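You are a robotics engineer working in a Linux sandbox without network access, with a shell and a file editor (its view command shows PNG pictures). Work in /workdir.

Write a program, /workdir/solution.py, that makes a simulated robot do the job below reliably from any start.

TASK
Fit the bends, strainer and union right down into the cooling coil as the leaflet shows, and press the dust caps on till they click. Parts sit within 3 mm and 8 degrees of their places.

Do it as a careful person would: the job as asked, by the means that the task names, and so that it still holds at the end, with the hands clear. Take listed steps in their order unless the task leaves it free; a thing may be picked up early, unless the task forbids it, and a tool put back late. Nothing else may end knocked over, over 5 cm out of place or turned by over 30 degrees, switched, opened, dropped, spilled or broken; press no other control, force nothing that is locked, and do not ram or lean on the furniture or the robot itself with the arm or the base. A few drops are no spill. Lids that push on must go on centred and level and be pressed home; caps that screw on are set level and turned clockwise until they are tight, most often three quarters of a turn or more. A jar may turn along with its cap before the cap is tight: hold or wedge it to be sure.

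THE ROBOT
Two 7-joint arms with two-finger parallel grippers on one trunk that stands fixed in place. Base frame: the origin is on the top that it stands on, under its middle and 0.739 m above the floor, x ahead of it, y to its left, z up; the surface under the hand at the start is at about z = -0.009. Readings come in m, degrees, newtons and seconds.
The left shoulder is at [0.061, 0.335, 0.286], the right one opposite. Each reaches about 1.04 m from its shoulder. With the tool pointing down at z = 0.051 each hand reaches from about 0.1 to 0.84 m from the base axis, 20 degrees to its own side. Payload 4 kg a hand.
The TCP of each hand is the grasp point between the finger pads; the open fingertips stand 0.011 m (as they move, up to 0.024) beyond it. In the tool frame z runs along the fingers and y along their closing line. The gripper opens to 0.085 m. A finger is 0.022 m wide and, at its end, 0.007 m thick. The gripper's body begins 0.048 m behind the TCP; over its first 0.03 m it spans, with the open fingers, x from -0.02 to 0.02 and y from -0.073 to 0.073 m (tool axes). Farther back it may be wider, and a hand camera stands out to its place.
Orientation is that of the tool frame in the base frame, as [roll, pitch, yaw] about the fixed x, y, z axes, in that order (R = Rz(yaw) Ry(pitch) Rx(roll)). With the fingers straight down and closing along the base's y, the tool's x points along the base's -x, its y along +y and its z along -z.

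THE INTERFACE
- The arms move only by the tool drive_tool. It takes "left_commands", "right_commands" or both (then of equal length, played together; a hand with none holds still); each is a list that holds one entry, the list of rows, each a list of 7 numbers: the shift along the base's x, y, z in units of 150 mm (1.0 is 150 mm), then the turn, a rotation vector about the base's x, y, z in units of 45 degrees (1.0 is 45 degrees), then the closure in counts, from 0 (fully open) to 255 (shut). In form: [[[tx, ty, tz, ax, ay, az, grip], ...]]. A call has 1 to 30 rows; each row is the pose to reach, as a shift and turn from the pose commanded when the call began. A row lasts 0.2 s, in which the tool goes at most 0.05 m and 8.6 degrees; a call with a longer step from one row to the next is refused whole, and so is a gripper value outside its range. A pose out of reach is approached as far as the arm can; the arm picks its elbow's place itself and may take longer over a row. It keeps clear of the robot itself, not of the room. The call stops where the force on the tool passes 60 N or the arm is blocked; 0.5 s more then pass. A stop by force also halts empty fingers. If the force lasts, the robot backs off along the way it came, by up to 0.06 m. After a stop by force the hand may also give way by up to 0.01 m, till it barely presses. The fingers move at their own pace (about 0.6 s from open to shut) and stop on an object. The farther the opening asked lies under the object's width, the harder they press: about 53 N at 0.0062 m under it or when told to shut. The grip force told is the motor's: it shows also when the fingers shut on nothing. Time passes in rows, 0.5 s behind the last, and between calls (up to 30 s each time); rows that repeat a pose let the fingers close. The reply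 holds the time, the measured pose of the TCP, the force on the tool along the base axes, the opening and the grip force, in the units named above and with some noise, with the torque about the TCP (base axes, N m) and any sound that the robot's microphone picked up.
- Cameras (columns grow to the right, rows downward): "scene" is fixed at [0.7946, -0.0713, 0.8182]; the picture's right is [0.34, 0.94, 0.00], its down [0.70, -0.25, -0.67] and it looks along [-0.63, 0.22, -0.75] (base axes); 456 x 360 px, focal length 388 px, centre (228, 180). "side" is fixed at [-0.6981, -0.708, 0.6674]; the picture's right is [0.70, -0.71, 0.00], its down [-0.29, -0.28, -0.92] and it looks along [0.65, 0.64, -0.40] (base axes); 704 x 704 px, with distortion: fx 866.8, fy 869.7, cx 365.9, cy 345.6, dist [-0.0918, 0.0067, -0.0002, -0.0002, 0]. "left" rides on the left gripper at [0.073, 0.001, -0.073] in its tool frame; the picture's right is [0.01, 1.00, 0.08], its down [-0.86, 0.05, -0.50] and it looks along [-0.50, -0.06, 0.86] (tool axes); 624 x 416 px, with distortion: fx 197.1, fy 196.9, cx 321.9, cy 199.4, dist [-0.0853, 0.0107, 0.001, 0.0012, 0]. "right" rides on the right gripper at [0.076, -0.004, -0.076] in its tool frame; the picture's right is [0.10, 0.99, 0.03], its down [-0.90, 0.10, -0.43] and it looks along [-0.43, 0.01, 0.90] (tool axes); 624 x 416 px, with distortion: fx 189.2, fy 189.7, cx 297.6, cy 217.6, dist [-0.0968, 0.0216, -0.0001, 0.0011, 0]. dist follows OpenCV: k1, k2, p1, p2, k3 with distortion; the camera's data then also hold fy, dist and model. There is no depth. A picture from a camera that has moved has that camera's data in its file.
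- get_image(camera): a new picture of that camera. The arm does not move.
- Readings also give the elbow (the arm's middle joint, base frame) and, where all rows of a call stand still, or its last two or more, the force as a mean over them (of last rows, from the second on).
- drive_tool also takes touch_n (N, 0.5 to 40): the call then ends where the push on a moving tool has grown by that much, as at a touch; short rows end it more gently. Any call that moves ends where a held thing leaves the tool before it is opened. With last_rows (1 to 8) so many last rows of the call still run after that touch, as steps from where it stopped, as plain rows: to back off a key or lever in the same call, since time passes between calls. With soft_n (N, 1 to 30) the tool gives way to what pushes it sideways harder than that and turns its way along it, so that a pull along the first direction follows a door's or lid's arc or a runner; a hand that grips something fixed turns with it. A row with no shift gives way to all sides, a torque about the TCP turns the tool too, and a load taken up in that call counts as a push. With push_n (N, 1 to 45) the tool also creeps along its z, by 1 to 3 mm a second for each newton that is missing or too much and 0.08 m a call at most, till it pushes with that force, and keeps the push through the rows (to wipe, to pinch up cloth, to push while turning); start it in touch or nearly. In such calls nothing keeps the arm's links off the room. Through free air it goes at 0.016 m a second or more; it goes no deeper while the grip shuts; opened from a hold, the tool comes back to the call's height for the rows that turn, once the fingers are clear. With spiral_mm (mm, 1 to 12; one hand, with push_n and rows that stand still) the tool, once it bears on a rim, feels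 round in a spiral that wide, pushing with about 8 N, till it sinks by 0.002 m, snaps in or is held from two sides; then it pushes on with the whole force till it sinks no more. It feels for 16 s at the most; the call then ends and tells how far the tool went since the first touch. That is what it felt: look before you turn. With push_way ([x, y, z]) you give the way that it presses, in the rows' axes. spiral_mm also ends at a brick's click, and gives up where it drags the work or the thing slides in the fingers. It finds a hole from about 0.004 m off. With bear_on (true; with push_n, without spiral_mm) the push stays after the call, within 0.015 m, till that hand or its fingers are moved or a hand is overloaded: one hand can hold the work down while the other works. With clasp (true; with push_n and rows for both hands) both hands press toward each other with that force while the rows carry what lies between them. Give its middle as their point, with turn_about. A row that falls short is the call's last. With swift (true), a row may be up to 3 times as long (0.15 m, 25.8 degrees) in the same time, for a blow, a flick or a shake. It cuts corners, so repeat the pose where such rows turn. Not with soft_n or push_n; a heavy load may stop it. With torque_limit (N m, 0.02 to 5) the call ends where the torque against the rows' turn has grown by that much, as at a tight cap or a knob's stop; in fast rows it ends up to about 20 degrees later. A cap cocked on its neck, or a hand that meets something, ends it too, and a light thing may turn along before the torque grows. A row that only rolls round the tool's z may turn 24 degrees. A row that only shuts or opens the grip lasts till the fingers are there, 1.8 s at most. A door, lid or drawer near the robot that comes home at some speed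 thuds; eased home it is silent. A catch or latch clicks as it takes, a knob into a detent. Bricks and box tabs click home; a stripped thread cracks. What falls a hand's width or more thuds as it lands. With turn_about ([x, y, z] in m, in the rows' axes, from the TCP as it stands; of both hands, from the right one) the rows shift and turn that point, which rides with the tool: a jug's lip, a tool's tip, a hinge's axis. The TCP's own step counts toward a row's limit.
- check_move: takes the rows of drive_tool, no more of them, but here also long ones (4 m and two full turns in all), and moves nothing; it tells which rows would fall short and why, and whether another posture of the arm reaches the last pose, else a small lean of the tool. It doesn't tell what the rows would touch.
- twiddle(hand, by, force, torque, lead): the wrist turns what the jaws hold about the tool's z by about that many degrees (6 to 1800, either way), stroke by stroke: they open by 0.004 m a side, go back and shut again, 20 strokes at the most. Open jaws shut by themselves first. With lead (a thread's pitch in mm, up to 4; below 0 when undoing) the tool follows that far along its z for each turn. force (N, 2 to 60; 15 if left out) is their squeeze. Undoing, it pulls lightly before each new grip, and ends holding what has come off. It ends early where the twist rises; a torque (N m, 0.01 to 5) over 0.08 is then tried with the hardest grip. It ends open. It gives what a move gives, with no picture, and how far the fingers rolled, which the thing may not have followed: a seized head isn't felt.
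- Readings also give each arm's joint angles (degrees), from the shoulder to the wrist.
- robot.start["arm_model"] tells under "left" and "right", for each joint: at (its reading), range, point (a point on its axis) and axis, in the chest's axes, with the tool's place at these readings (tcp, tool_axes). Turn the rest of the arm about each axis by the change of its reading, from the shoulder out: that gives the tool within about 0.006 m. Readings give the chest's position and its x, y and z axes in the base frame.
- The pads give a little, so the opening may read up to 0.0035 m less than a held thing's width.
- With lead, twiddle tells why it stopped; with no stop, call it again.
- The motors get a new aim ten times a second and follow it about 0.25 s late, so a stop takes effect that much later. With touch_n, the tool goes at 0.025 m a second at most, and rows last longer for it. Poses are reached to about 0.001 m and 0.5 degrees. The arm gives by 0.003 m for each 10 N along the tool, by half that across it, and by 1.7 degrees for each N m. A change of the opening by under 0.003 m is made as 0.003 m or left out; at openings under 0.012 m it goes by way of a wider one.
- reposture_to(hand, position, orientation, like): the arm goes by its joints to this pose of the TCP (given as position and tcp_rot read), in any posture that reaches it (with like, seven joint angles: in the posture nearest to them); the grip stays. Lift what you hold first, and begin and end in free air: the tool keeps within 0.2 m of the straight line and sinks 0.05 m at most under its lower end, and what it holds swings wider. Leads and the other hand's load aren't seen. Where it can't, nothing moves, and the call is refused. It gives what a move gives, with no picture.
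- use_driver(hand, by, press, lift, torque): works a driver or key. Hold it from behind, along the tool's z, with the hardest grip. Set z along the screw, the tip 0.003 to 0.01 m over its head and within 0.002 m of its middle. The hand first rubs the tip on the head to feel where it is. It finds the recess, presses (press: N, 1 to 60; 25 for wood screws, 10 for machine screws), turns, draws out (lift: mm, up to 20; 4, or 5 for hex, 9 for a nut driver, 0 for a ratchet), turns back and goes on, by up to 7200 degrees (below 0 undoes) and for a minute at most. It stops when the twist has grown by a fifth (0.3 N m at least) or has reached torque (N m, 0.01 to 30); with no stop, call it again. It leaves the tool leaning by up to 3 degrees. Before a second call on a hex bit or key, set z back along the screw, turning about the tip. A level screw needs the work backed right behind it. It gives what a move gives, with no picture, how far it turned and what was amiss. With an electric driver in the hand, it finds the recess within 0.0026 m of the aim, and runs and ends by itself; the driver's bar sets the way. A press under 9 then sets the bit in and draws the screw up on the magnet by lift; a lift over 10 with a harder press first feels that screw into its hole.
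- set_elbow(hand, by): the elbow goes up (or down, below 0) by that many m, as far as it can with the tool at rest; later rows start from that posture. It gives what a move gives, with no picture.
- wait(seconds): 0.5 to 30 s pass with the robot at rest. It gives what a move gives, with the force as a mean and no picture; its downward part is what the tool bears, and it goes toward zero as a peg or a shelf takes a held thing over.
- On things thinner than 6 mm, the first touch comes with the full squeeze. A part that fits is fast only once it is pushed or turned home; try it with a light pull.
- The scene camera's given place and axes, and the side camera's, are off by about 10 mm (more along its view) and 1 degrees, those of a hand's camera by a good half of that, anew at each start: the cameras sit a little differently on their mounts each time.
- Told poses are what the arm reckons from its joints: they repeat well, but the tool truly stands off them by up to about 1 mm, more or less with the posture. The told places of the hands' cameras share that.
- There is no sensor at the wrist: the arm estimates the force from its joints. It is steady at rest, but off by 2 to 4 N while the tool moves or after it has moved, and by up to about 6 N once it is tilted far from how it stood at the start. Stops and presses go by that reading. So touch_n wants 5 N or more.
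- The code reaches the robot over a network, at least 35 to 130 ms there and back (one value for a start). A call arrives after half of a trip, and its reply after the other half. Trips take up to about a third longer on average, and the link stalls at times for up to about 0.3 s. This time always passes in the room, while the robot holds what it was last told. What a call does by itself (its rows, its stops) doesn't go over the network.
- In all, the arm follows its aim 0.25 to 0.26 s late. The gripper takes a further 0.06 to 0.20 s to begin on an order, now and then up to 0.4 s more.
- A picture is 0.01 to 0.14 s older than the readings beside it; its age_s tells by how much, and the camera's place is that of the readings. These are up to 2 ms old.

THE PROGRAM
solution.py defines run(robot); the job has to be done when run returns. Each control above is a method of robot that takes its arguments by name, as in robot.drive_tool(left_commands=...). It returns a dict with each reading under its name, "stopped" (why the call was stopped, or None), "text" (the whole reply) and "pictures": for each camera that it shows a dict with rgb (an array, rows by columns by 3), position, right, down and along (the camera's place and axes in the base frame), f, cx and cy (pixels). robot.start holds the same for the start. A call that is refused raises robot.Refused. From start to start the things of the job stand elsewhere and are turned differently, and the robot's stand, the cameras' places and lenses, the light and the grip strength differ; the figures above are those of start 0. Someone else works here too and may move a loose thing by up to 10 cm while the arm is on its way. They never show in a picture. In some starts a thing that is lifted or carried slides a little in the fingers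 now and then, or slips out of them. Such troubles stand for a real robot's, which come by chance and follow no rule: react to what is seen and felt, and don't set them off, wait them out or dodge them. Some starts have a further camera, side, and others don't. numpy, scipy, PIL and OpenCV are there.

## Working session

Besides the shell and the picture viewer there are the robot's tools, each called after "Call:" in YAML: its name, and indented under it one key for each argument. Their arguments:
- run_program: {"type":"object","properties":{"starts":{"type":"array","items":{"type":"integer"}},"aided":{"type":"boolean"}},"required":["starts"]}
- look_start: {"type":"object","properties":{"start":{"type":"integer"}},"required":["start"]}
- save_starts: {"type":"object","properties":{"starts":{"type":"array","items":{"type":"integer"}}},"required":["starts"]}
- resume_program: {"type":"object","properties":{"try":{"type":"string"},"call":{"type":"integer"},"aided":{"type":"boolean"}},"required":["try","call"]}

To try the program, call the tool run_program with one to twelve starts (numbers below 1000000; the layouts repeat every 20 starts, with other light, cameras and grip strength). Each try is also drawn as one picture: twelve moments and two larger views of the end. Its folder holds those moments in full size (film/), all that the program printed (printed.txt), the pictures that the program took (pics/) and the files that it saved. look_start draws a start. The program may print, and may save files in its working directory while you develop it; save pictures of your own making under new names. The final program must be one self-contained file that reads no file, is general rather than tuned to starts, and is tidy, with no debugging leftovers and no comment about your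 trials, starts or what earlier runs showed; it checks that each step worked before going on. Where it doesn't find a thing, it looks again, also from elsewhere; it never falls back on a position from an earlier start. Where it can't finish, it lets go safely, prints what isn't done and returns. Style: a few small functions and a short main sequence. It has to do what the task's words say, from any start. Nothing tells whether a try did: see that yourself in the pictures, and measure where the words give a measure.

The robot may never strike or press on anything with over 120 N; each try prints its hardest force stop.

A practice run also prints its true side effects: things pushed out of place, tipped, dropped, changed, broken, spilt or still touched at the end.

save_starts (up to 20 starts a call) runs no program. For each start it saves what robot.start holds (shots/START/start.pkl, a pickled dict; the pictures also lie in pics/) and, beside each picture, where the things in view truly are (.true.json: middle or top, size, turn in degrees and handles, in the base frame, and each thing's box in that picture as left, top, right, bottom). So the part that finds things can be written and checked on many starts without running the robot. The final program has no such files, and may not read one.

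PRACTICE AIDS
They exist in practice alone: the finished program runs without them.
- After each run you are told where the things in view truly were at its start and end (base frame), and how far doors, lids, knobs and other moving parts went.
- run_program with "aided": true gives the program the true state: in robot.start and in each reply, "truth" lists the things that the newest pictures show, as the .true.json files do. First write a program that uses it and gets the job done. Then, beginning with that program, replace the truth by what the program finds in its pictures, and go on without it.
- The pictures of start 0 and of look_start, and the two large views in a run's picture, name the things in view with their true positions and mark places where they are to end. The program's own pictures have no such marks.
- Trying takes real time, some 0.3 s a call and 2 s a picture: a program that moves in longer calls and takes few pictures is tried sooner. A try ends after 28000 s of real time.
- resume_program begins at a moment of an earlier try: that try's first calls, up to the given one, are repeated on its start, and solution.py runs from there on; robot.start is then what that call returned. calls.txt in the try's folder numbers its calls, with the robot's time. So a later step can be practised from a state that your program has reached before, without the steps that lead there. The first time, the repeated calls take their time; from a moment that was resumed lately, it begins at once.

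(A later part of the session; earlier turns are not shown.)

```bash
cd /workdir && ls && wc -l src/*.py && cat src/a_base.py src/b_model.py
```

```text
all.txt
build.py
c.sh
cal.pkl
cal2.pkl
dev.py
dev_truth.py
ed.py
exp_collect.py
exp_phys.py
exp_track.py
lib0.py
lib1.py
pics
prog.py
runs
shots
solution.py
src
start0
t2.py
t3.py
t_cal.py
t_ev.py
t_find.py
t_lib.py
t_plan.py
tools.py
v
   80 src/a_base.py
  236 src/b_model.py
  161 src/c_vision.py
  173 src/c_vision2.py
  146 src/d_plan.py
  125 src/e_arm.py
  174 src/f_job.py
 1095 total
"""Pipe up the cooling coil as its leaflet shows: seven bends, union, strainer, two dust caps."""
from dataclasses import dataclass, field
from itertools import product

import cv2
import numpy as np
from scipy import ndimage
from scipy.optimize import least_squares
from scipy.sparse.csgraph import connected_components
from scipy.spatial import cKDTree
from scipy.spatial.distance import cdist
from scipy.spatial.transform import Rotation

MM = 0.001
X, Y, Z = np.eye(3)


class Setback(Exception):
    """A step did not work out."""


# ---------------------------------------------------------------- poses (4 x 4 matrices)

def rot(axes, degrees):
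    return Rotation.from_euler(axes, degrees, degrees=True).as_matrix()


def turned(vector):
    return Rotation.from_rotvec(vector, degrees=True).as_matrix()


def turn_of(matrix):
    return Rotation.from_matrix(matrix[:3, :3]).as_rotvec(degrees=True)


def pose(place=(0, 0, 0), axes=np.eye(3)):
    out = np.eye(4)
    out[:3, :3], out[:3, 3] = axes, place
    return out


def inverse(frame):
    return pose(-frame[:3, :3].T @ frame[:3, 3], frame[:3, :3].T)


def carry(frame, points):
    return np.asarray(points) @ frame[:3, :3].T + frame[:3, 3]


def shifted(frame, by):
    return pose(frame[:3, 3] + by, frame[:3, :3])


def length(vector):
    return np.linalg.norm(vector, axis=-1)


def unit(vector):
    return vector / (length(vector)[..., None] + 1e-12)


def angle(a, b):
    return np.degrees(np.arccos(np.clip(unit(a) @ unit(b), -1, 1)))


def wrap(degrees):
    return (degrees + 180) % 360 - 180


def grid(*axes):
    return np.stack(np.meshgrid(*axes, indexing="ij"), -1)


def line(start, goal, step=0.04):
    """Poses on the straight way from one pose to another."""
    shift, turn = goal[:3, 3] - start[:3, 3], turn_of(goal @ inverse(start))
    count = int(max(length(shift) / step, length(turn) / 8)) + 1
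    return [pose(start[:3, 3] + shift * share, turned(turn * share) @ start[:3, :3])
            for share in np.arange(1, count + 1) / count]


# ---------------------------------------------------------------- the work
# Sizes are nominal; the true scale is measured. The bench frame lies on the board under the
# coil's middle, x away from the coil's front. A part's frame lies at its lower end.

PITCH, RIM, SOCKET_DEPTH, CAP_DEPTH = 31.75 * MM, 100 * MM, 9.5 * MM, 9.5 * MM
SOCKETS = np.array([[(row - 0.5) * PITCH * np.sqrt(0.75), (3.75 - k - row / 2) * PITCH, RIM]
                    for row in (0, 1) for k in range(8)])
NEAR, FAR = SOCKETS[:8], SOCKETS[8:]
CIRCLE = np.array([rot("z", a) @ X for a in range(0, 360, 15)])
BLOCKS = [("table", (-900, -1200, -60), (900, 1200, -12)),      # surface, two corners (mm)
          ("board", (-112, -337, -12), (172, 337, 0)),
          ("wood", (-115, -340, -12), (175, 340, -0.3)),        # the board's edge
          ("wood", (-80, 180, 0), (110, 325, 14)),              # the bends' rack
          ("wood", (-5, -317, 0), (45, -183, 14)),              # the fittings' holder
          ("steel", (-50, -143, 0), (50, 143, 28)),
          ("steel", (-31, -143, 0), (31, 143, 89))]
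LEVELS = np.array([-12, 0, 14]) * MM                            # table, board, rack
METAL, RED, BLUE = range(3)
TINTS = np.array([(1, 0, -1), (1, -1, 0), (-1, 0, 1)], np.float32)      # weights of log R, G, B
DOWN = rot("y", 180)


@dataclass
class Grip:
    """Where the pads may take a part: their middle, gap and overlap (mm) and the tool's axes."""
    centre: tuple
    width: float
    overlap: float
    axes: np.ndarray = field(default_factory=lambda: DOWN)
    cost: float = 0


@dataclass(eq=False)
class Kind:
    name: str
    rings: np.ndarray       # its skin, as rings of points along its middle line
    grips: list
    tint: int = METAL
    symmetry: int = 15      # it looks the same after this turn about its z

    @property
    def height(self):
        return self.rings[..., 2].max()

    def twins(self):
        return [pose(axes=rot("z", a)) for a in range(0, 360, self.symmetry)]


def lathed(*profile):
    return np.array([CIRCLE * width / 2 + Z * height for height, width in profile]) * MM


def arched():
    leg = lathed((0, 10), (3, 12.4), (10, 12.7)) + Y * PITCH / 2
    arch = [(CIRCLE * 6.35 * MM + Y * PITCH / 2) @ rot("x", a).T + Z * 17.5 * MM
            for a in range(0, 181, 18)]
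    return np.concatenate([leg, arch, leg[::-1] * (1, -1, 1)])


BEND = Kind("bend", arched(), symmetry=180, grips=[
    Grip((0, 0, 33.4), 12.7, 9, rot("z", 90) @ DOWN),
    Grip((0, 0, 17), 44.4, 6, cost=6), Grip((0, 0, 19.5), 44.4, 6, cost=8),
    *(Grip((0, 8 * side, 19.9), 39.8, 4.5, rot("zy", (90 * roll, 90)), cost=10)
      for side, roll in product((1, -1), repeat=2))])
STRAINER = Kind("strainer", lathed((0, 10), (3, 12.4), (15, 12.4), (20, 19), (31, 19), (42, 19),
                                   (48, 9.5), (60, 9.5)), [Grip((0, 0, 36), 19, 7)])
UNION = Kind("union", lathed((0, 10), (3, 12.4), (13, 12.4), (23, 12.4), (23.1, 20.6), (30, 20.6),
                             (38, 20.6), (38.1, 16), (47, 16), (51, 10)),
             [Grip((0, 0, 32), 20.5, 6)])
RED_CAP = Kind("red cap", lathed((0, 16.3), (7, 16.3), (14.5, 16.3), (16, 14)),
               [Grip((0, 0, 9), 16.3, 6)], RED)
BLUE_CAP = Kind("blue cap", lathed((0, 22.8), (7, 22.8), (14.5, 22.8), (16, 20.5)),
                [Grip((0, 0, 9), 22.8, 6)], BLUE)


@dataclass(eq=False)
class Step:
    """One part of the leaflet and its seat in the bench frame."""
    name: str
    kind: Kind
    seat: np.ndarray
    clicks: bool = False


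def bend_step(name, a, b):
    across = unit(a - b)
    return Step(name, BEND, pose((a + b) / 2 - Z * SOCKET_DEPTH,
                                 np.column_stack([np.cross(across, Z), across, Z])))


def cap_step(cap, fitting, socket):
    return Step(f"{cap.name} on the {fitting.name}", cap,
                pose(socket + Z * (fitting.height - SOCKET_DEPTH - CAP_DEPTH)), clicks=True)


STEPS = [*(bend_step(f"back bend {k // 2 + 1}", FAR[k], FAR[k + 1]) for k in (1, 3, 5)),
         bend_step("cross bend", NEAR[7], FAR[7]),
         *(bend_step(f"front bend {k // 2 + 1}", NEAR[k], NEAR[k + 1]) for k in (1, 3, 5)),
         Step("union", UNION, pose(FAR[0] - Z * SOCKET_DEPTH)),
         Step("strainer", STRAINER, pose(NEAR[0] - Z * SOCKET_DEPTH)),
         cap_step(RED_CAP, STRAINER, NEAR[0]), cap_step(BLUE_CAP, UNION, FAR[0])]


@dataclass(eq=False)
class Part:
    kind: Kind
    frame: np.ndarray
    scale: float
    level: bool = False     # it rests flat on the table, the board or the rack

    def at(self, frame):
        return Part(self.kind, frame, self.scale)

    def skin(self):
        return carry(self.frame, self.kind.rings * self.scale)

    def middle(self):
        return carry(self.frame, Z * self.kind.height * self.scale / 2)

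    def balls(self):
        skin = self.skin()
        return np.c_[skin.mean(1), length(skin[:, 0] - skin.mean(1))]


@dataclass
class Bench:
    """What is known of the work: the board with its coil, the parts and the things around."""
    frame: np.ndarray
    scale: float
    basket: tuple = (0.345, 0.08)       # y and z of its near rim
    leaflet: tuple = (0.18, 0, 0)       # x, y and turn of its lower edge
    loose: list = field(default_factory=list)
    done: list = field(default_factory=list)

    def point(self, nominal):
        return carry(self.frame, np.asarray(nominal) * self.scale)

    def seated(self, step):
        frame = pose(self.point(step.seat[:3, 3]), self.frame[:3, :3] @ step.seat[:3, :3])
        return Part(step.kind, frame, self.scale)

    def fitted(self):
        return [self.seated(step) for step in self.done]

    def cups(self):
        return np.c_[self.point(SOCKETS - Z * 7 * MM), np.full(len(SOCKETS), 9 * MM * self.scale)]

    def sheet(self, x, y, turn):
        """The frame of the leaflet's face: z runs up the sheet."""
        return self.frame @ pose((x, y, -0.012 * self.scale), rot("yz", (30, turn)))

    def blocks(self):
        """All that stands on the table, as boxes: surface, frame and two corners."""
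        wall, rim = self.basket
        work = [(surface, self.frame, np.array(corners) * MM * self.scale)
                for surface, *corners in BLOCKS]
        return work + [
            ("other", self.frame, np.array([(-0.125, wall, -0.02), (0.21, wall + 0.25, rim)])),
            ("other", self.frame, np.array([(-0.11, wall + 0.03, 0), (0.2, wall + 0.24, 0.14)])),
            ("other", self.sheet(*self.leaflet), np.array([(0, -0.21, 0), (0.1, 0.21, 0.305)]))]


def box_gap(frame, corners, points):
    """Signed distance of points from a box."""
    out = abs(carry(inverse(frame), points) - corners.mean(0)) - (corners[1] - corners[0]) / 2
    return length(np.maximum(out, 0)) + np.minimum(out.max(-1), 0)


# ---------------------------------------------------------------- the robot's shape

SHOULDER, UPPER_ARM, FOREARM, HAND = np.array([0.06, 0.33, 0.2857]), 0.4208, 0.3143, 0.3094
WIDE_OPEN = 0.0852


def posture(side, tool):
    """Elbow-up joint angles for a tool pose (side: 1 left, -1 right); None if out of reach."""
    x, y, z = tool[:3, 3] - HAND * tool[:3, 2] - SHOULDER * (1, side, 1)
    out, heading = np.hypot(x, y), np.degrees(np.arctan2(y, x))
    cosine = (out ** 2 + z ** 2 - UPPER_ARM ** 2 - FOREARM ** 2) / (2 * UPPER_ARM * FOREARM)
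    if out < 0.1 or not -0.78 < cosine < 0.975:
        return None
    elbow = np.arccos(cosine)
    lift = np.arctan2(out, z) - np.arctan2(FOREARM * np.sin(elbow), UPPER_ARM + FOREARM * cosine)
    lift, elbow = np.degrees([lift, elbow])
    wrist = rot("yz", (lift + elbow, heading)).T @ tool[:3, :3]
    twist, bend, roll = np.degrees([np.arctan2(wrist[1, 2], wrist[0, 2]),
                                    np.arccos(min(wrist[2, 2], 1)),
                                    np.arctan2(wrist[2, 1], -wrist[2, 0])])
    roll = wrap(roll - 180)
    if abs(twist) > 150 or not 8 < bend < 112 or abs(roll) > 163 or abs(heading) > 150:
        return None
    return np.array([-side * heading, lift, 0, elbow, side * twist, bend, side * roll])


def skeleton(side, joints):
    """Shoulder, elbow, wrist and tool pose at these joint angles."""
    q = joints * (-side, 1, side, 1, side, 1, side)
    upper = rot("ZY", q[:2])
    fore = upper @ rot("ZY", q[2:4])
    axes = fore @ rot("ZYZ", q[4:] + (0, 0, 180))
    places = np.cumsum([SHOULDER * (1, side, 1), upper[:, 2] * UPPER_ARM, fore[:, 2] * FOREARM,
                        axes[:, 2] * HAND], axis=0)
    return *places[:3], pose(places[3], axes)


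def rod(a, b, radius, count=8):
    return np.c_[np.linspace(a, b, count), np.full(count, radius)]


def fingertip(width):
    """How far the fingertips stand beyond the TCP."""
    return -0.0325 + np.sqrt(0.05715 ** 2 - (width / 2 - 0.0049) ** 2)


def hand_balls(width):
    """The hand as balls (x, y, z, radius) in the tool frame."""
    y, z = width / 2 / MM, fingertip(width) / MM
    half = [*((x, y + 3.5, z - back, 3.5) for x in (-7.5, 0, 7.5) for back in (3.5, 10, 17, 24, 31)),
            *((x, y + out, z, 0) for x in (-11, 11) for out in (0, 7)),
            *((x, *ball) for x in (-6, 6) for ball in [
                (y + 7, z - 22, 6), (y + 9, z - 33, 8), (y + 8, z - 54, 16), (y + 20, z - 52, 15),
                (40 + 0.4 * y, -45, 18), (45 + 0.25 * y, -70, 18), (20, -62, 18)]),
            (60, 25, -150, 27)]
    body = [(-45, 0, -95, 28), *((0, 0, -back, 47) for back in range(118, 320, 38))]
    return np.vstack([half, np.multiply(half, (1, -1, 1, 1)), body]) * MM


def placed(frame, balls):
    return np.c_[carry(frame, balls[:, :3]), balls[:, 3]]


STAND = np.vstack([rod((0, 0, 0.02), (0, 0, 0.08), 0.06, 2), rod((0, 0, 0.1), (-0.1, 0, 0.6), 0.025, 16),
                   *(rod(SHOULDER * (1, side, 0), SHOULDER * (1, side, 1), 0.05, 12)
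                     for side in (1, -1))])
```

```bash
cd /workdir && cat src/c_vision.py src/c_vision2.py
```

```text
# ---------------------------------------------------------------- pictures

def sample(image, pixels, outside=np.nan):
    return ndimage.map_coordinates(image, [pixels[..., 1], pixels[..., 0]], order=1, cval=outside)


class View:
    """A picture of a hand's camera. The mount is that camera's true offset (mm and degrees)."""

    def __init__(self, picture, mount, robot_balls):
        self.picture, self.mount, self.robot_balls = picture, mount, robot_balls
        self.rgb = cv2.GaussianBlur(picture["rgb"].astype(np.float32), (0, 0), 0.6)
        self.tints = np.log(self.rgb + 8) @ TINTS.T
        axes = np.column_stack([picture[key] for key in ("right", "down", "along")])
        self.told = pose(picture["position"], turned(turn_of(axes)))

    def frame(self, mount=None):
        mount = self.mount if mount is None else mount
        return self.told @ pose(mount[:3] * MM, turned(mount[3:]))

    def lens(self):
        p = self.picture
        return np.array([[p["f"], 0, p["cx"] - 0.5], [0, p.get("fy", p["f"]), p["cy"] - 0.5],
                         [0, 0, 1]]), np.array(p.get("dist", [0] * 5), float)

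    def pixels(self, points, mount=None):
        matrix, (k1, k2, p1, p2, k3) = self.lens()
        local = carry(inverse(self.frame(mount)), points)
        x, y = (local[..., k] / np.maximum(local[..., 2], MM) for k in (0, 1))
        r = np.minimum(x * x + y * y, 6)
        gain = 1 + r * (k1 + r * (k2 + r * k3))
        bent = np.stack([x * gain + 2 * p1 * x * y + p2 * (r + 2 * x * x),
                         y * gain + 2 * p2 * x * y + p1 * (r + 2 * y * y)], -1)
        return bent * matrix.diagonal()[:2] + matrix[:2, 2]

    def shows(self, point):
        pixel = self.pixels(point)
        return (length(point - self.frame()[:3, 3]) < SIGHT
                and (0 < pixel).all() and (pixel < self.rgb.shape[1::-1]).all())

    def behind(self, points, balls):
        """Which of these points the balls hide."""
        eye = self.frame()[:3, 3]
        centres = balls[:, :3] - eye
        grazing = np.sqrt(np.maximum(length(centres) ** 2 - (balls[:, 3] + 1.5 * MM) ** 2, 0))
        return (unit(points - eye) @ centres.T > grazing).any(-1)

    def cast(self, points, blocks):
        """How far off the block is that is seen toward each point, and which one it is."""
        eye, hits = self.frame()[:3, 3], []
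        rays = unit(points - eye).astype(np.float32)
        for _, frame, corners in blocks:
            ways = np.moveaxis(rays @ frame[:3, :3].astype(np.float32), -1, 0) + 1e-9
            walls = (corners - carry(inverse(frame), eye)).T.tolist()
            crossings = np.array([(low / way, high / way) for (low, high), way in zip(walls, ways)])
            enter, leave = crossings.min(1).max(0), crossings.max(1).min(0)
            hits.append(np.where((0 < enter) & (enter < leave), enter, np.inf))
        return np.min(hits, 0), np.argmin(hits, 0)

    def sight_points(self):
        """For each pixel a point on its ray."""
        pixels = grid(*(np.arange(n, dtype=float) for n in self.rgb.shape[:2]))[..., ::-1]
        flat = cv2.undistortPointsIter(pixels.reshape(-1, 1, 2), *self.lens(), None, None,
                                       (cv2.TERM_CRITERIA_COUNT, 15, 0)).reshape(pixels.shape)
        return carry(self.frame(), np.dstack([flat, np.ones(flat.shape[:2])]))


# ---------------------------------------------------------------- finding the coil

def spot_coil(view):
    """A first estimate of the bench, from the pattern of the coil's sixteen sockets."""
    cell = 2 * MM
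    plane = grid(np.arange(0.08, 0.52, cell), np.arange(-0.4, 0.44, cell), [RIM])[:, :, 0]
    image = np.log(sample(view.rgb[..., 2], view.pixels(plane), 128) + 20)
    image -= cv2.GaussianBlur(image, (0, 0), 6)
    window = grid(np.arange(-40, 41), np.arange(-72, 73)) * cell
    best, bench = 0.45, None
    for turn, scale in product(range(-20, 21, 2), np.arange(0.84, 1.15, 0.02)):
        pattern = cKDTree((SOCKETS * scale @ rot("z", turn).T)[:, :2])
        gap = pattern.query(window, distance_upper_bound=0.016)[0]
        template = ((gap < 0.016) - 3.2 * (gap < 0.009)).astype(np.float32)
        _, score, _, (j, i) = cv2.minMaxLoc(cv2.matchTemplate(image, template, cv2.TM_CCOEFF_NORMED))
        if score > best:
            best = score
            bench = Bench(pose(plane[i + 40, j + 72] - Z * RIM * scale, rot("z", turn)), scale)
    return bench


def socket_outline(view, bench, socket):
    """Points round an empty socket as the view should show it: in space, as pixels, normals."""
    skin = bench.point(socket + lathed((0, 16), (-11, 13)).reshape(-1, 3))
    pixels = view.pixels(skin)
    hull = cv2.convexHull(pixels.astype(np.float32), returnPoints=False)[:, 0]
    ring = pixels[hull]
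    along = unit(np.roll(ring, -1, 0) - ring) + unit(ring - np.roll(ring, 1, 0))
    return skin[hull], ring, unit(along[:, ::-1] * (1, -1))


def edge_shift(image, ring, normals, shift):
    """The shift that lays an outline on the edge of a dark thing; nan where there is none."""
    for reach in (4, 2):
        steps = np.arange(-reach, reach + 0.1, 0.25)
        inner, outer = (sample(image, (ring + shift)[:, None] + normals[:, None] * (steps + s)[:, None])
                        for s in (-0.75, 0.75))
        rise = np.nan_to_num(outer - inner)
        offsets, clear = steps[rise.argmax(1)], rise.max(1) > 0.12
        if clear.mean() < 0.7 or np.isnan(outer).any():
            return np.full(2, np.nan)
        terms, weights = np.c_[normals, np.ones(len(ring))], clear * 1.0
        for _ in range(4):
            fit = np.linalg.lstsq(terms * weights[:, None], offsets * weights, rcond=None)[0]
            weights = clear / np.hypot(1, (terms @ fit - offsets) / 0.4)
        shift = shift + fit[:2]
    return shift


def find_sockets(view, bench, search, covers):
    """The pixels of the empty sockets' mouths; nan for those that are covered or not seen."""
    image = np.log(view.rgb[..., 2] + 60)
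    outlines = {k: socket_outline(view, bench, socket) for k, socket in enumerate(SOCKETS)}
    outlines = {k: outline for k, (skin, *outline) in outlines.items()
                if view.behind(skin, np.vstack([view.robot_balls, *covers])).mean() < 0.15}
    found = np.full((len(SOCKETS), 2), np.nan)
    if outlines:
        ring, normals = (np.vstack(column)[::3] for column in zip(*outlines.values()))
        shifts = grid(*[np.arange(-search, search + 1, 2.0)] * 2).reshape(-1, 1, 2)
        rise = sample(image, ring + shifts + 2.5 * normals) - sample(image, ring + shifts - 2.5 * normals)
        shift = shifts[np.nansum(np.clip(rise, -0.5, 0.5), 1).argmax(), 0]
        for k, outline in outlines.items():
            found[k] = view.pixels(bench.point(SOCKETS[k])) + edge_shift(image, *outline, shift)
    return found


def fit_coil(views, bench, slack, searches, covers=()):
    """Fit the coil's place and the camera's mount to the sockets seen; tells whether they agree.

    The slack is how far each may be off: the rims' x, y, z (mm), turn, scale (%) and the mount.
    """
    mount, slack = views[0].mount, np.array(slack, float)
    start = np.r_[bench.point(Z * RIM) / MM, turn_of(bench.frame)[2], bench.scale * 100, mount]

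    def adopt(change):
        values = start + change * slack
        bench.scale, mount[:] = values[4] / 100, values[5:]
        bench.frame = pose(values[:3] * MM - Z * RIM * bench.scale, rot("z", values[3]))

    def errors(change):
        adopt(change)
        misses = np.array([view.pixels(bench.point(SOCKETS)) for view in views]) - found
        return np.r_[change / 2, misses[~np.isnan(misses)]]

    change = np.zeros(len(slack))
    for search in searches:
        found = np.array([find_sockets(view, bench, search, covers) for view in views])
        change = least_squares(errors, change, loss="soft_l1", f_scale=0.5).x
        misses = errors(change)[len(slack):]
    agreed = len(misses) >= 2 * len(views) and np.median(abs(misses)) < 1
    adopt(change * agreed)
    return agreed


# ---------------------------------------------------------------- finding the parts

VOXEL, SIGHT = 3.5 * MM, 0.5
FREE, FLAT = (10, 10, 10, 20, 20, 20), (10, 10, 0, 0, 0, 20)


def foreground(view, bench):
    """Which pixels have a part's colour rather than the bench's, and how far each one sees."""
    points, blocks = view.sight_points(), bench.blocks()
    depth, hit = view.cast(points, blocks)
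    covers = np.vstack([view.robot_balls, bench.cups(), *(part.balls() for part in bench.fitted())])
    depth[np.array([view.behind(row, covers) for row in points])] = 0
    surfaces = np.array([surface for surface, _, _ in blocks])
    near = (depth > 0) & (depth < SIGHT)
    usual = np.tile(np.median(view.tints[::4, ::4], (0, 1)), (len(blocks), 1))
    for surface, sharers in (("table", surfaces), *((s, [s]) for s in ("board", "wood", "steel"))):
        shown = near & (surfaces == surface)[hit]
        if shown.sum() > 300:
            usual[np.isin(surfaces, sharers)] = np.median(view.tints[shown], 0)
    usual = np.maximum(usual, usual[surfaces == "board"])
    excess = (view.tints - cv2.dilate(usual[hit], np.ones((3, 3)))).max(-1)
    mask = cv2.morphologyEx(np.uint8(excess > 0.22), cv2.MORPH_CLOSE, np.ones((5, 5)))
    return mask, np.minimum(depth, SIGHT)


def coloured_space(views, bench):
    """The points over the bench that have a part's colour in nearly all views that show them."""
    across = np.arange(-0.3, 0.3, VOXEL), np.arange(-0.52, 0.52, VOXEL)
    heights = np.arange(-0.009, 0.135, VOXEL)
    low = grid(*across, heights[heights < 0.07])
    on_coil = grid(across[0][abs(across[0]) < 0.06], across[1][abs(across[1]) < 0.17], heights[heights >= 0.07])
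    points = carry(bench.frame, np.vstack([low.reshape(-1, 3), on_coil.reshape(-1, 3)]))
    votes = np.zeros((len(points), 2), np.int8)
    for view in views:
        mask, depth = foreground(view, bench)
        column, row = np.rint(np.clip(view.pixels(points), -1, mask.shape[::-1])).astype(int).T + 1
        shown = length(points - view.frame()[:3, 3]) < np.pad(depth, 1)[row, column] - MM
        coloured = np.pad(mask, 1)[row, column] > 0
        votes += np.c_[shown & coloured, shown & ~coloured]
        points, votes = points[votes[:, 1] < 2], votes[votes[:, 1] < 2]
    points = points[votes[:, 0] >= 3 + 2 * votes[:, 1]]
    for surface, frame, corners in bench.blocks():
        points = points[box_gap(frame, corners, points) > (4 * MM if surface == "other" else MM)]
    return points


def clumps(points):
    pairs = cKDTree(points).sparse_distance_matrix(cKDTree(points), 1.5 * VOXEL)
    labels = connected_components(pairs)[1]
    return [points[labels == k] for k, size in enumerate(np.bincount(labels)) if 20 < size < 1500]


def outline(view, part, blocks, covers):
    """The points on a part's outline that the view shows, and the outline's normals there."""
    skin = part.skin()
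    pixels = view.pixels(skin)
    fine = np.rint((pixels - pixels.min((0, 1))) * 150 / np.ptp(pixels, axis=(0, 1)).max()).astype(np.int32) + 8
    shape = np.zeros((167, 167), np.float32)
    for rings in zip(fine, fine[1:]):
        cv2.fillConvexPoly(shape, cv2.convexHull(np.vstack(rings)), 1)
    column, row = fine.reshape(-1, 2).T
    rim = cv2.erode(shape, np.ones((3, 3)))[row, column] == 0
    rim = np.flatnonzero(rim)[np.unique((row // 6 * 99 + column // 6)[rim], return_index=True)[1]]
    slope = np.dstack(np.gradient(cv2.GaussianBlur(shape, (0, 0), 2.5))[::-1])
    points, normals = skin.reshape(-1, 3)[rim], -unit(slope[row[rim], column[rim]])
    shown = (length(points - view.frame()[:3, 3]) < np.minimum(view.cast(points, blocks)[0] + MM, SIGHT))
    shown &= ~view.behind(points, np.vstack([view.robot_balls, *covers]))
    return points[shown], normals[shown]


def edges(view, part, blocks, covers, reach):
    """For each outline point: the edge's offset (pixels), its clearness, and how the offset
    changes as the part shifts (per mm) and turns (per degree)."""
    points, normals = outline(view, part, blocks, covers)
    pixels, steps = view.pixels(points), np.arange(-reach - 1, reach + 1.1, 0.25)
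    profile = sample(view.tints[..., part.kind.tint], pixels[:, None] + normals[:, None] * steps[:, None])
    fall = (profile[:, :-8] - profile[:, 8:]) * (1 - 0.4 * (steps[4:-4] / reach) ** 2)
    shift = ((view.pixels(points[:, None] + np.eye(3) * MM) - pixels[:, None]) * normals[:, None]).sum(-1)
    turn = np.radians(np.cross(points - part.frame[:3, 3], shift)) / MM
    rows = np.c_[steps[4:-4][fall.argmax(1)], np.clip(fall.max(1) / 0.15 - 0.3, 0, 1), shift, turn]
    return rows[~np.isnan(rows).any(1)]


def fit_part(views, bench, part, slack, reaches=(5, 3, 2, 2), covers=()):
    """Move a part within the slack (mm, degrees) onto its edges; gives it and its match, 0 to 1."""
    blocks, slack, match = bench.blocks(), np.r_[slack, 0.1], 0
    views = [view for view in views if view.shows(part.middle())]
    for reach in reaches:
        rows = np.vstack([np.zeros((0, 8)), *(edges(view, part, blocks, covers, reach) for view in views)])
        if len(rows) < 8:
            return part, 0
        offsets, weights = rows[:, 0], rows[:, 1]
        terms = np.c_[rows[:, 2:], np.ones(len(rows))] * slack
        for _ in range(5):
            change = np.linalg.solve(terms.T * weights @ terms + 3 * np.eye(7), terms.T * weights @ offsets)
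            misses = terms @ change - offsets
            weights = rows[:, 1] / (1 + (misses * 3 / reach) ** 2)
        change *= slack
        part = part.at(pose(part.frame[:3, 3] + change[:3] * MM, turned(change[3:6]) @ part.frame[:3, :3]))
        match = np.mean(rows[:, 1] * np.exp(-misses ** 2 / 2))
    return part, match


def at_rest(part, bench):
    """The nearest pose in which the part stands or lies flat on the table, board or rack."""
    axes = part.frame[:3, :3]
    if part.kind is not BEND:
        axes = axes @ rot("z", np.degrees(np.arctan2(axes[2, 1], axes[2, 0])))
    part = part.at(pose(part.frame[:3, 3], axes))
    up = max((sign * axes[:, k] for sign in (1, -1) for k in (0, 2)), key=lambda axis: axis[2])
    level = part.at(pose(axes=turned(unit(np.cross(up, Z)) * angle(up, Z)) @ axes))
    level.frame[:3, 3] = part.middle() - level.middle()
    level.frame[2, 3] += min(bench.frame[2, 3] + LEVELS * bench.scale - level.skin()[..., 2].min(), key=abs)
    return part, level


def locate(views, bench, part):
    """Fit a part freely, and set it level where the pictures allow that."""
    part, match = fit_part(views, bench, part, FREE)
    part, level = at_rest(part, bench)
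    level, level_match = fit_part(views, bench, level, FLAT, (3, 2))
    level.level = True
    return (level, level_match + 0.02) if level_match > match - 0.07 else (part, match)


def outside(points, balls):
    return (cdist(points, balls[:, :3]) - balls[:, 3]).min(1)


def attitudes(kind, scale, clump):
    """A few poses in which a part of this kind would fill a clump of points."""
    clump, options = clump[::len(clump) // 120 + 1], []
    for turn, tilt, spin in product(range(0, 360, 30), (0, 30, 60, 90, 120), range(0, kind.symmetry, 30)):
        part = Part(kind, pose(axes=rot("ZYZ", (turn, tilt, spin))), scale)
        balls = part.balls()
        shift = clump.mean(0) - np.average(balls[:, :3], 0, balls[:, 3] ** 2)
        for _ in range(3):
            gaps = cdist(clump - shift, balls[:, :3]) - balls[:, 3]
            shift += 2 * np.mean(unit(clump - shift - balls[gaps.argmin(1), :3]) * gaps.min(1).clip(0)[:, None], 0)
        misfit = gaps.min(1).clip(0).mean() + 0.2 * (gaps.min(0) + balls[:, 3]).mean()
        options.append((misfit - 0.5 * MM * (tilt == 0), part.at(shifted(part.frame, shift))))
    chosen = []
    for _, part in sorted(options, key=lambda option: option[0]):
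        if len(chosen) < 3 and all(angle(part.frame[:3, 2], other.frame[:3, 2]) > 50 for other in chosen):
            chosen.append(part)
    return chosen


def find_parts(views, bench):
    """The loose parts that these views show."""
    wanted = [step.kind for step in STEPS if step not in bench.done]
    points, found = coloured_space(views, bench), []
    for _ in range(3):
        options = []
        for clump, kind in product(clumps(points), dict.fromkeys(wanted)):
            for guess in attitudes(kind, bench.scale, clump):
                part, match = locate(views, bench, guess)
                filled = np.mean(outside(clump, part.balls()) < VOXEL)
                options.append((match * (0.5 + 0.5 * filled), part))
        count = len(found)
        for score, part in sorted(options, key=lambda option: -option[0]):
            own = outside(points, part.balls()) < 1.5 * VOXEL
            apart = all(outside(part.balls()[:, :3], other.balls()).min() > 0 for other in found)
            if score > 0.35 and part.kind in wanted and apart and own.sum() > 20:
                part.score = score; part.rivals = sorted([(round(s, 2), p.kind.name) for s, p in options if length(p.middle() - part.middle()) < .02 and (p.kind is not part.kind or angle(p.frame[:3,2], part.frame[:3,2]) > 30)])[::-1][:2]
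                wanted.remove(part.kind)
                found.append(part)
                points = points[~own]
        if not wanted or len(found) == count:
            break
    return found
```

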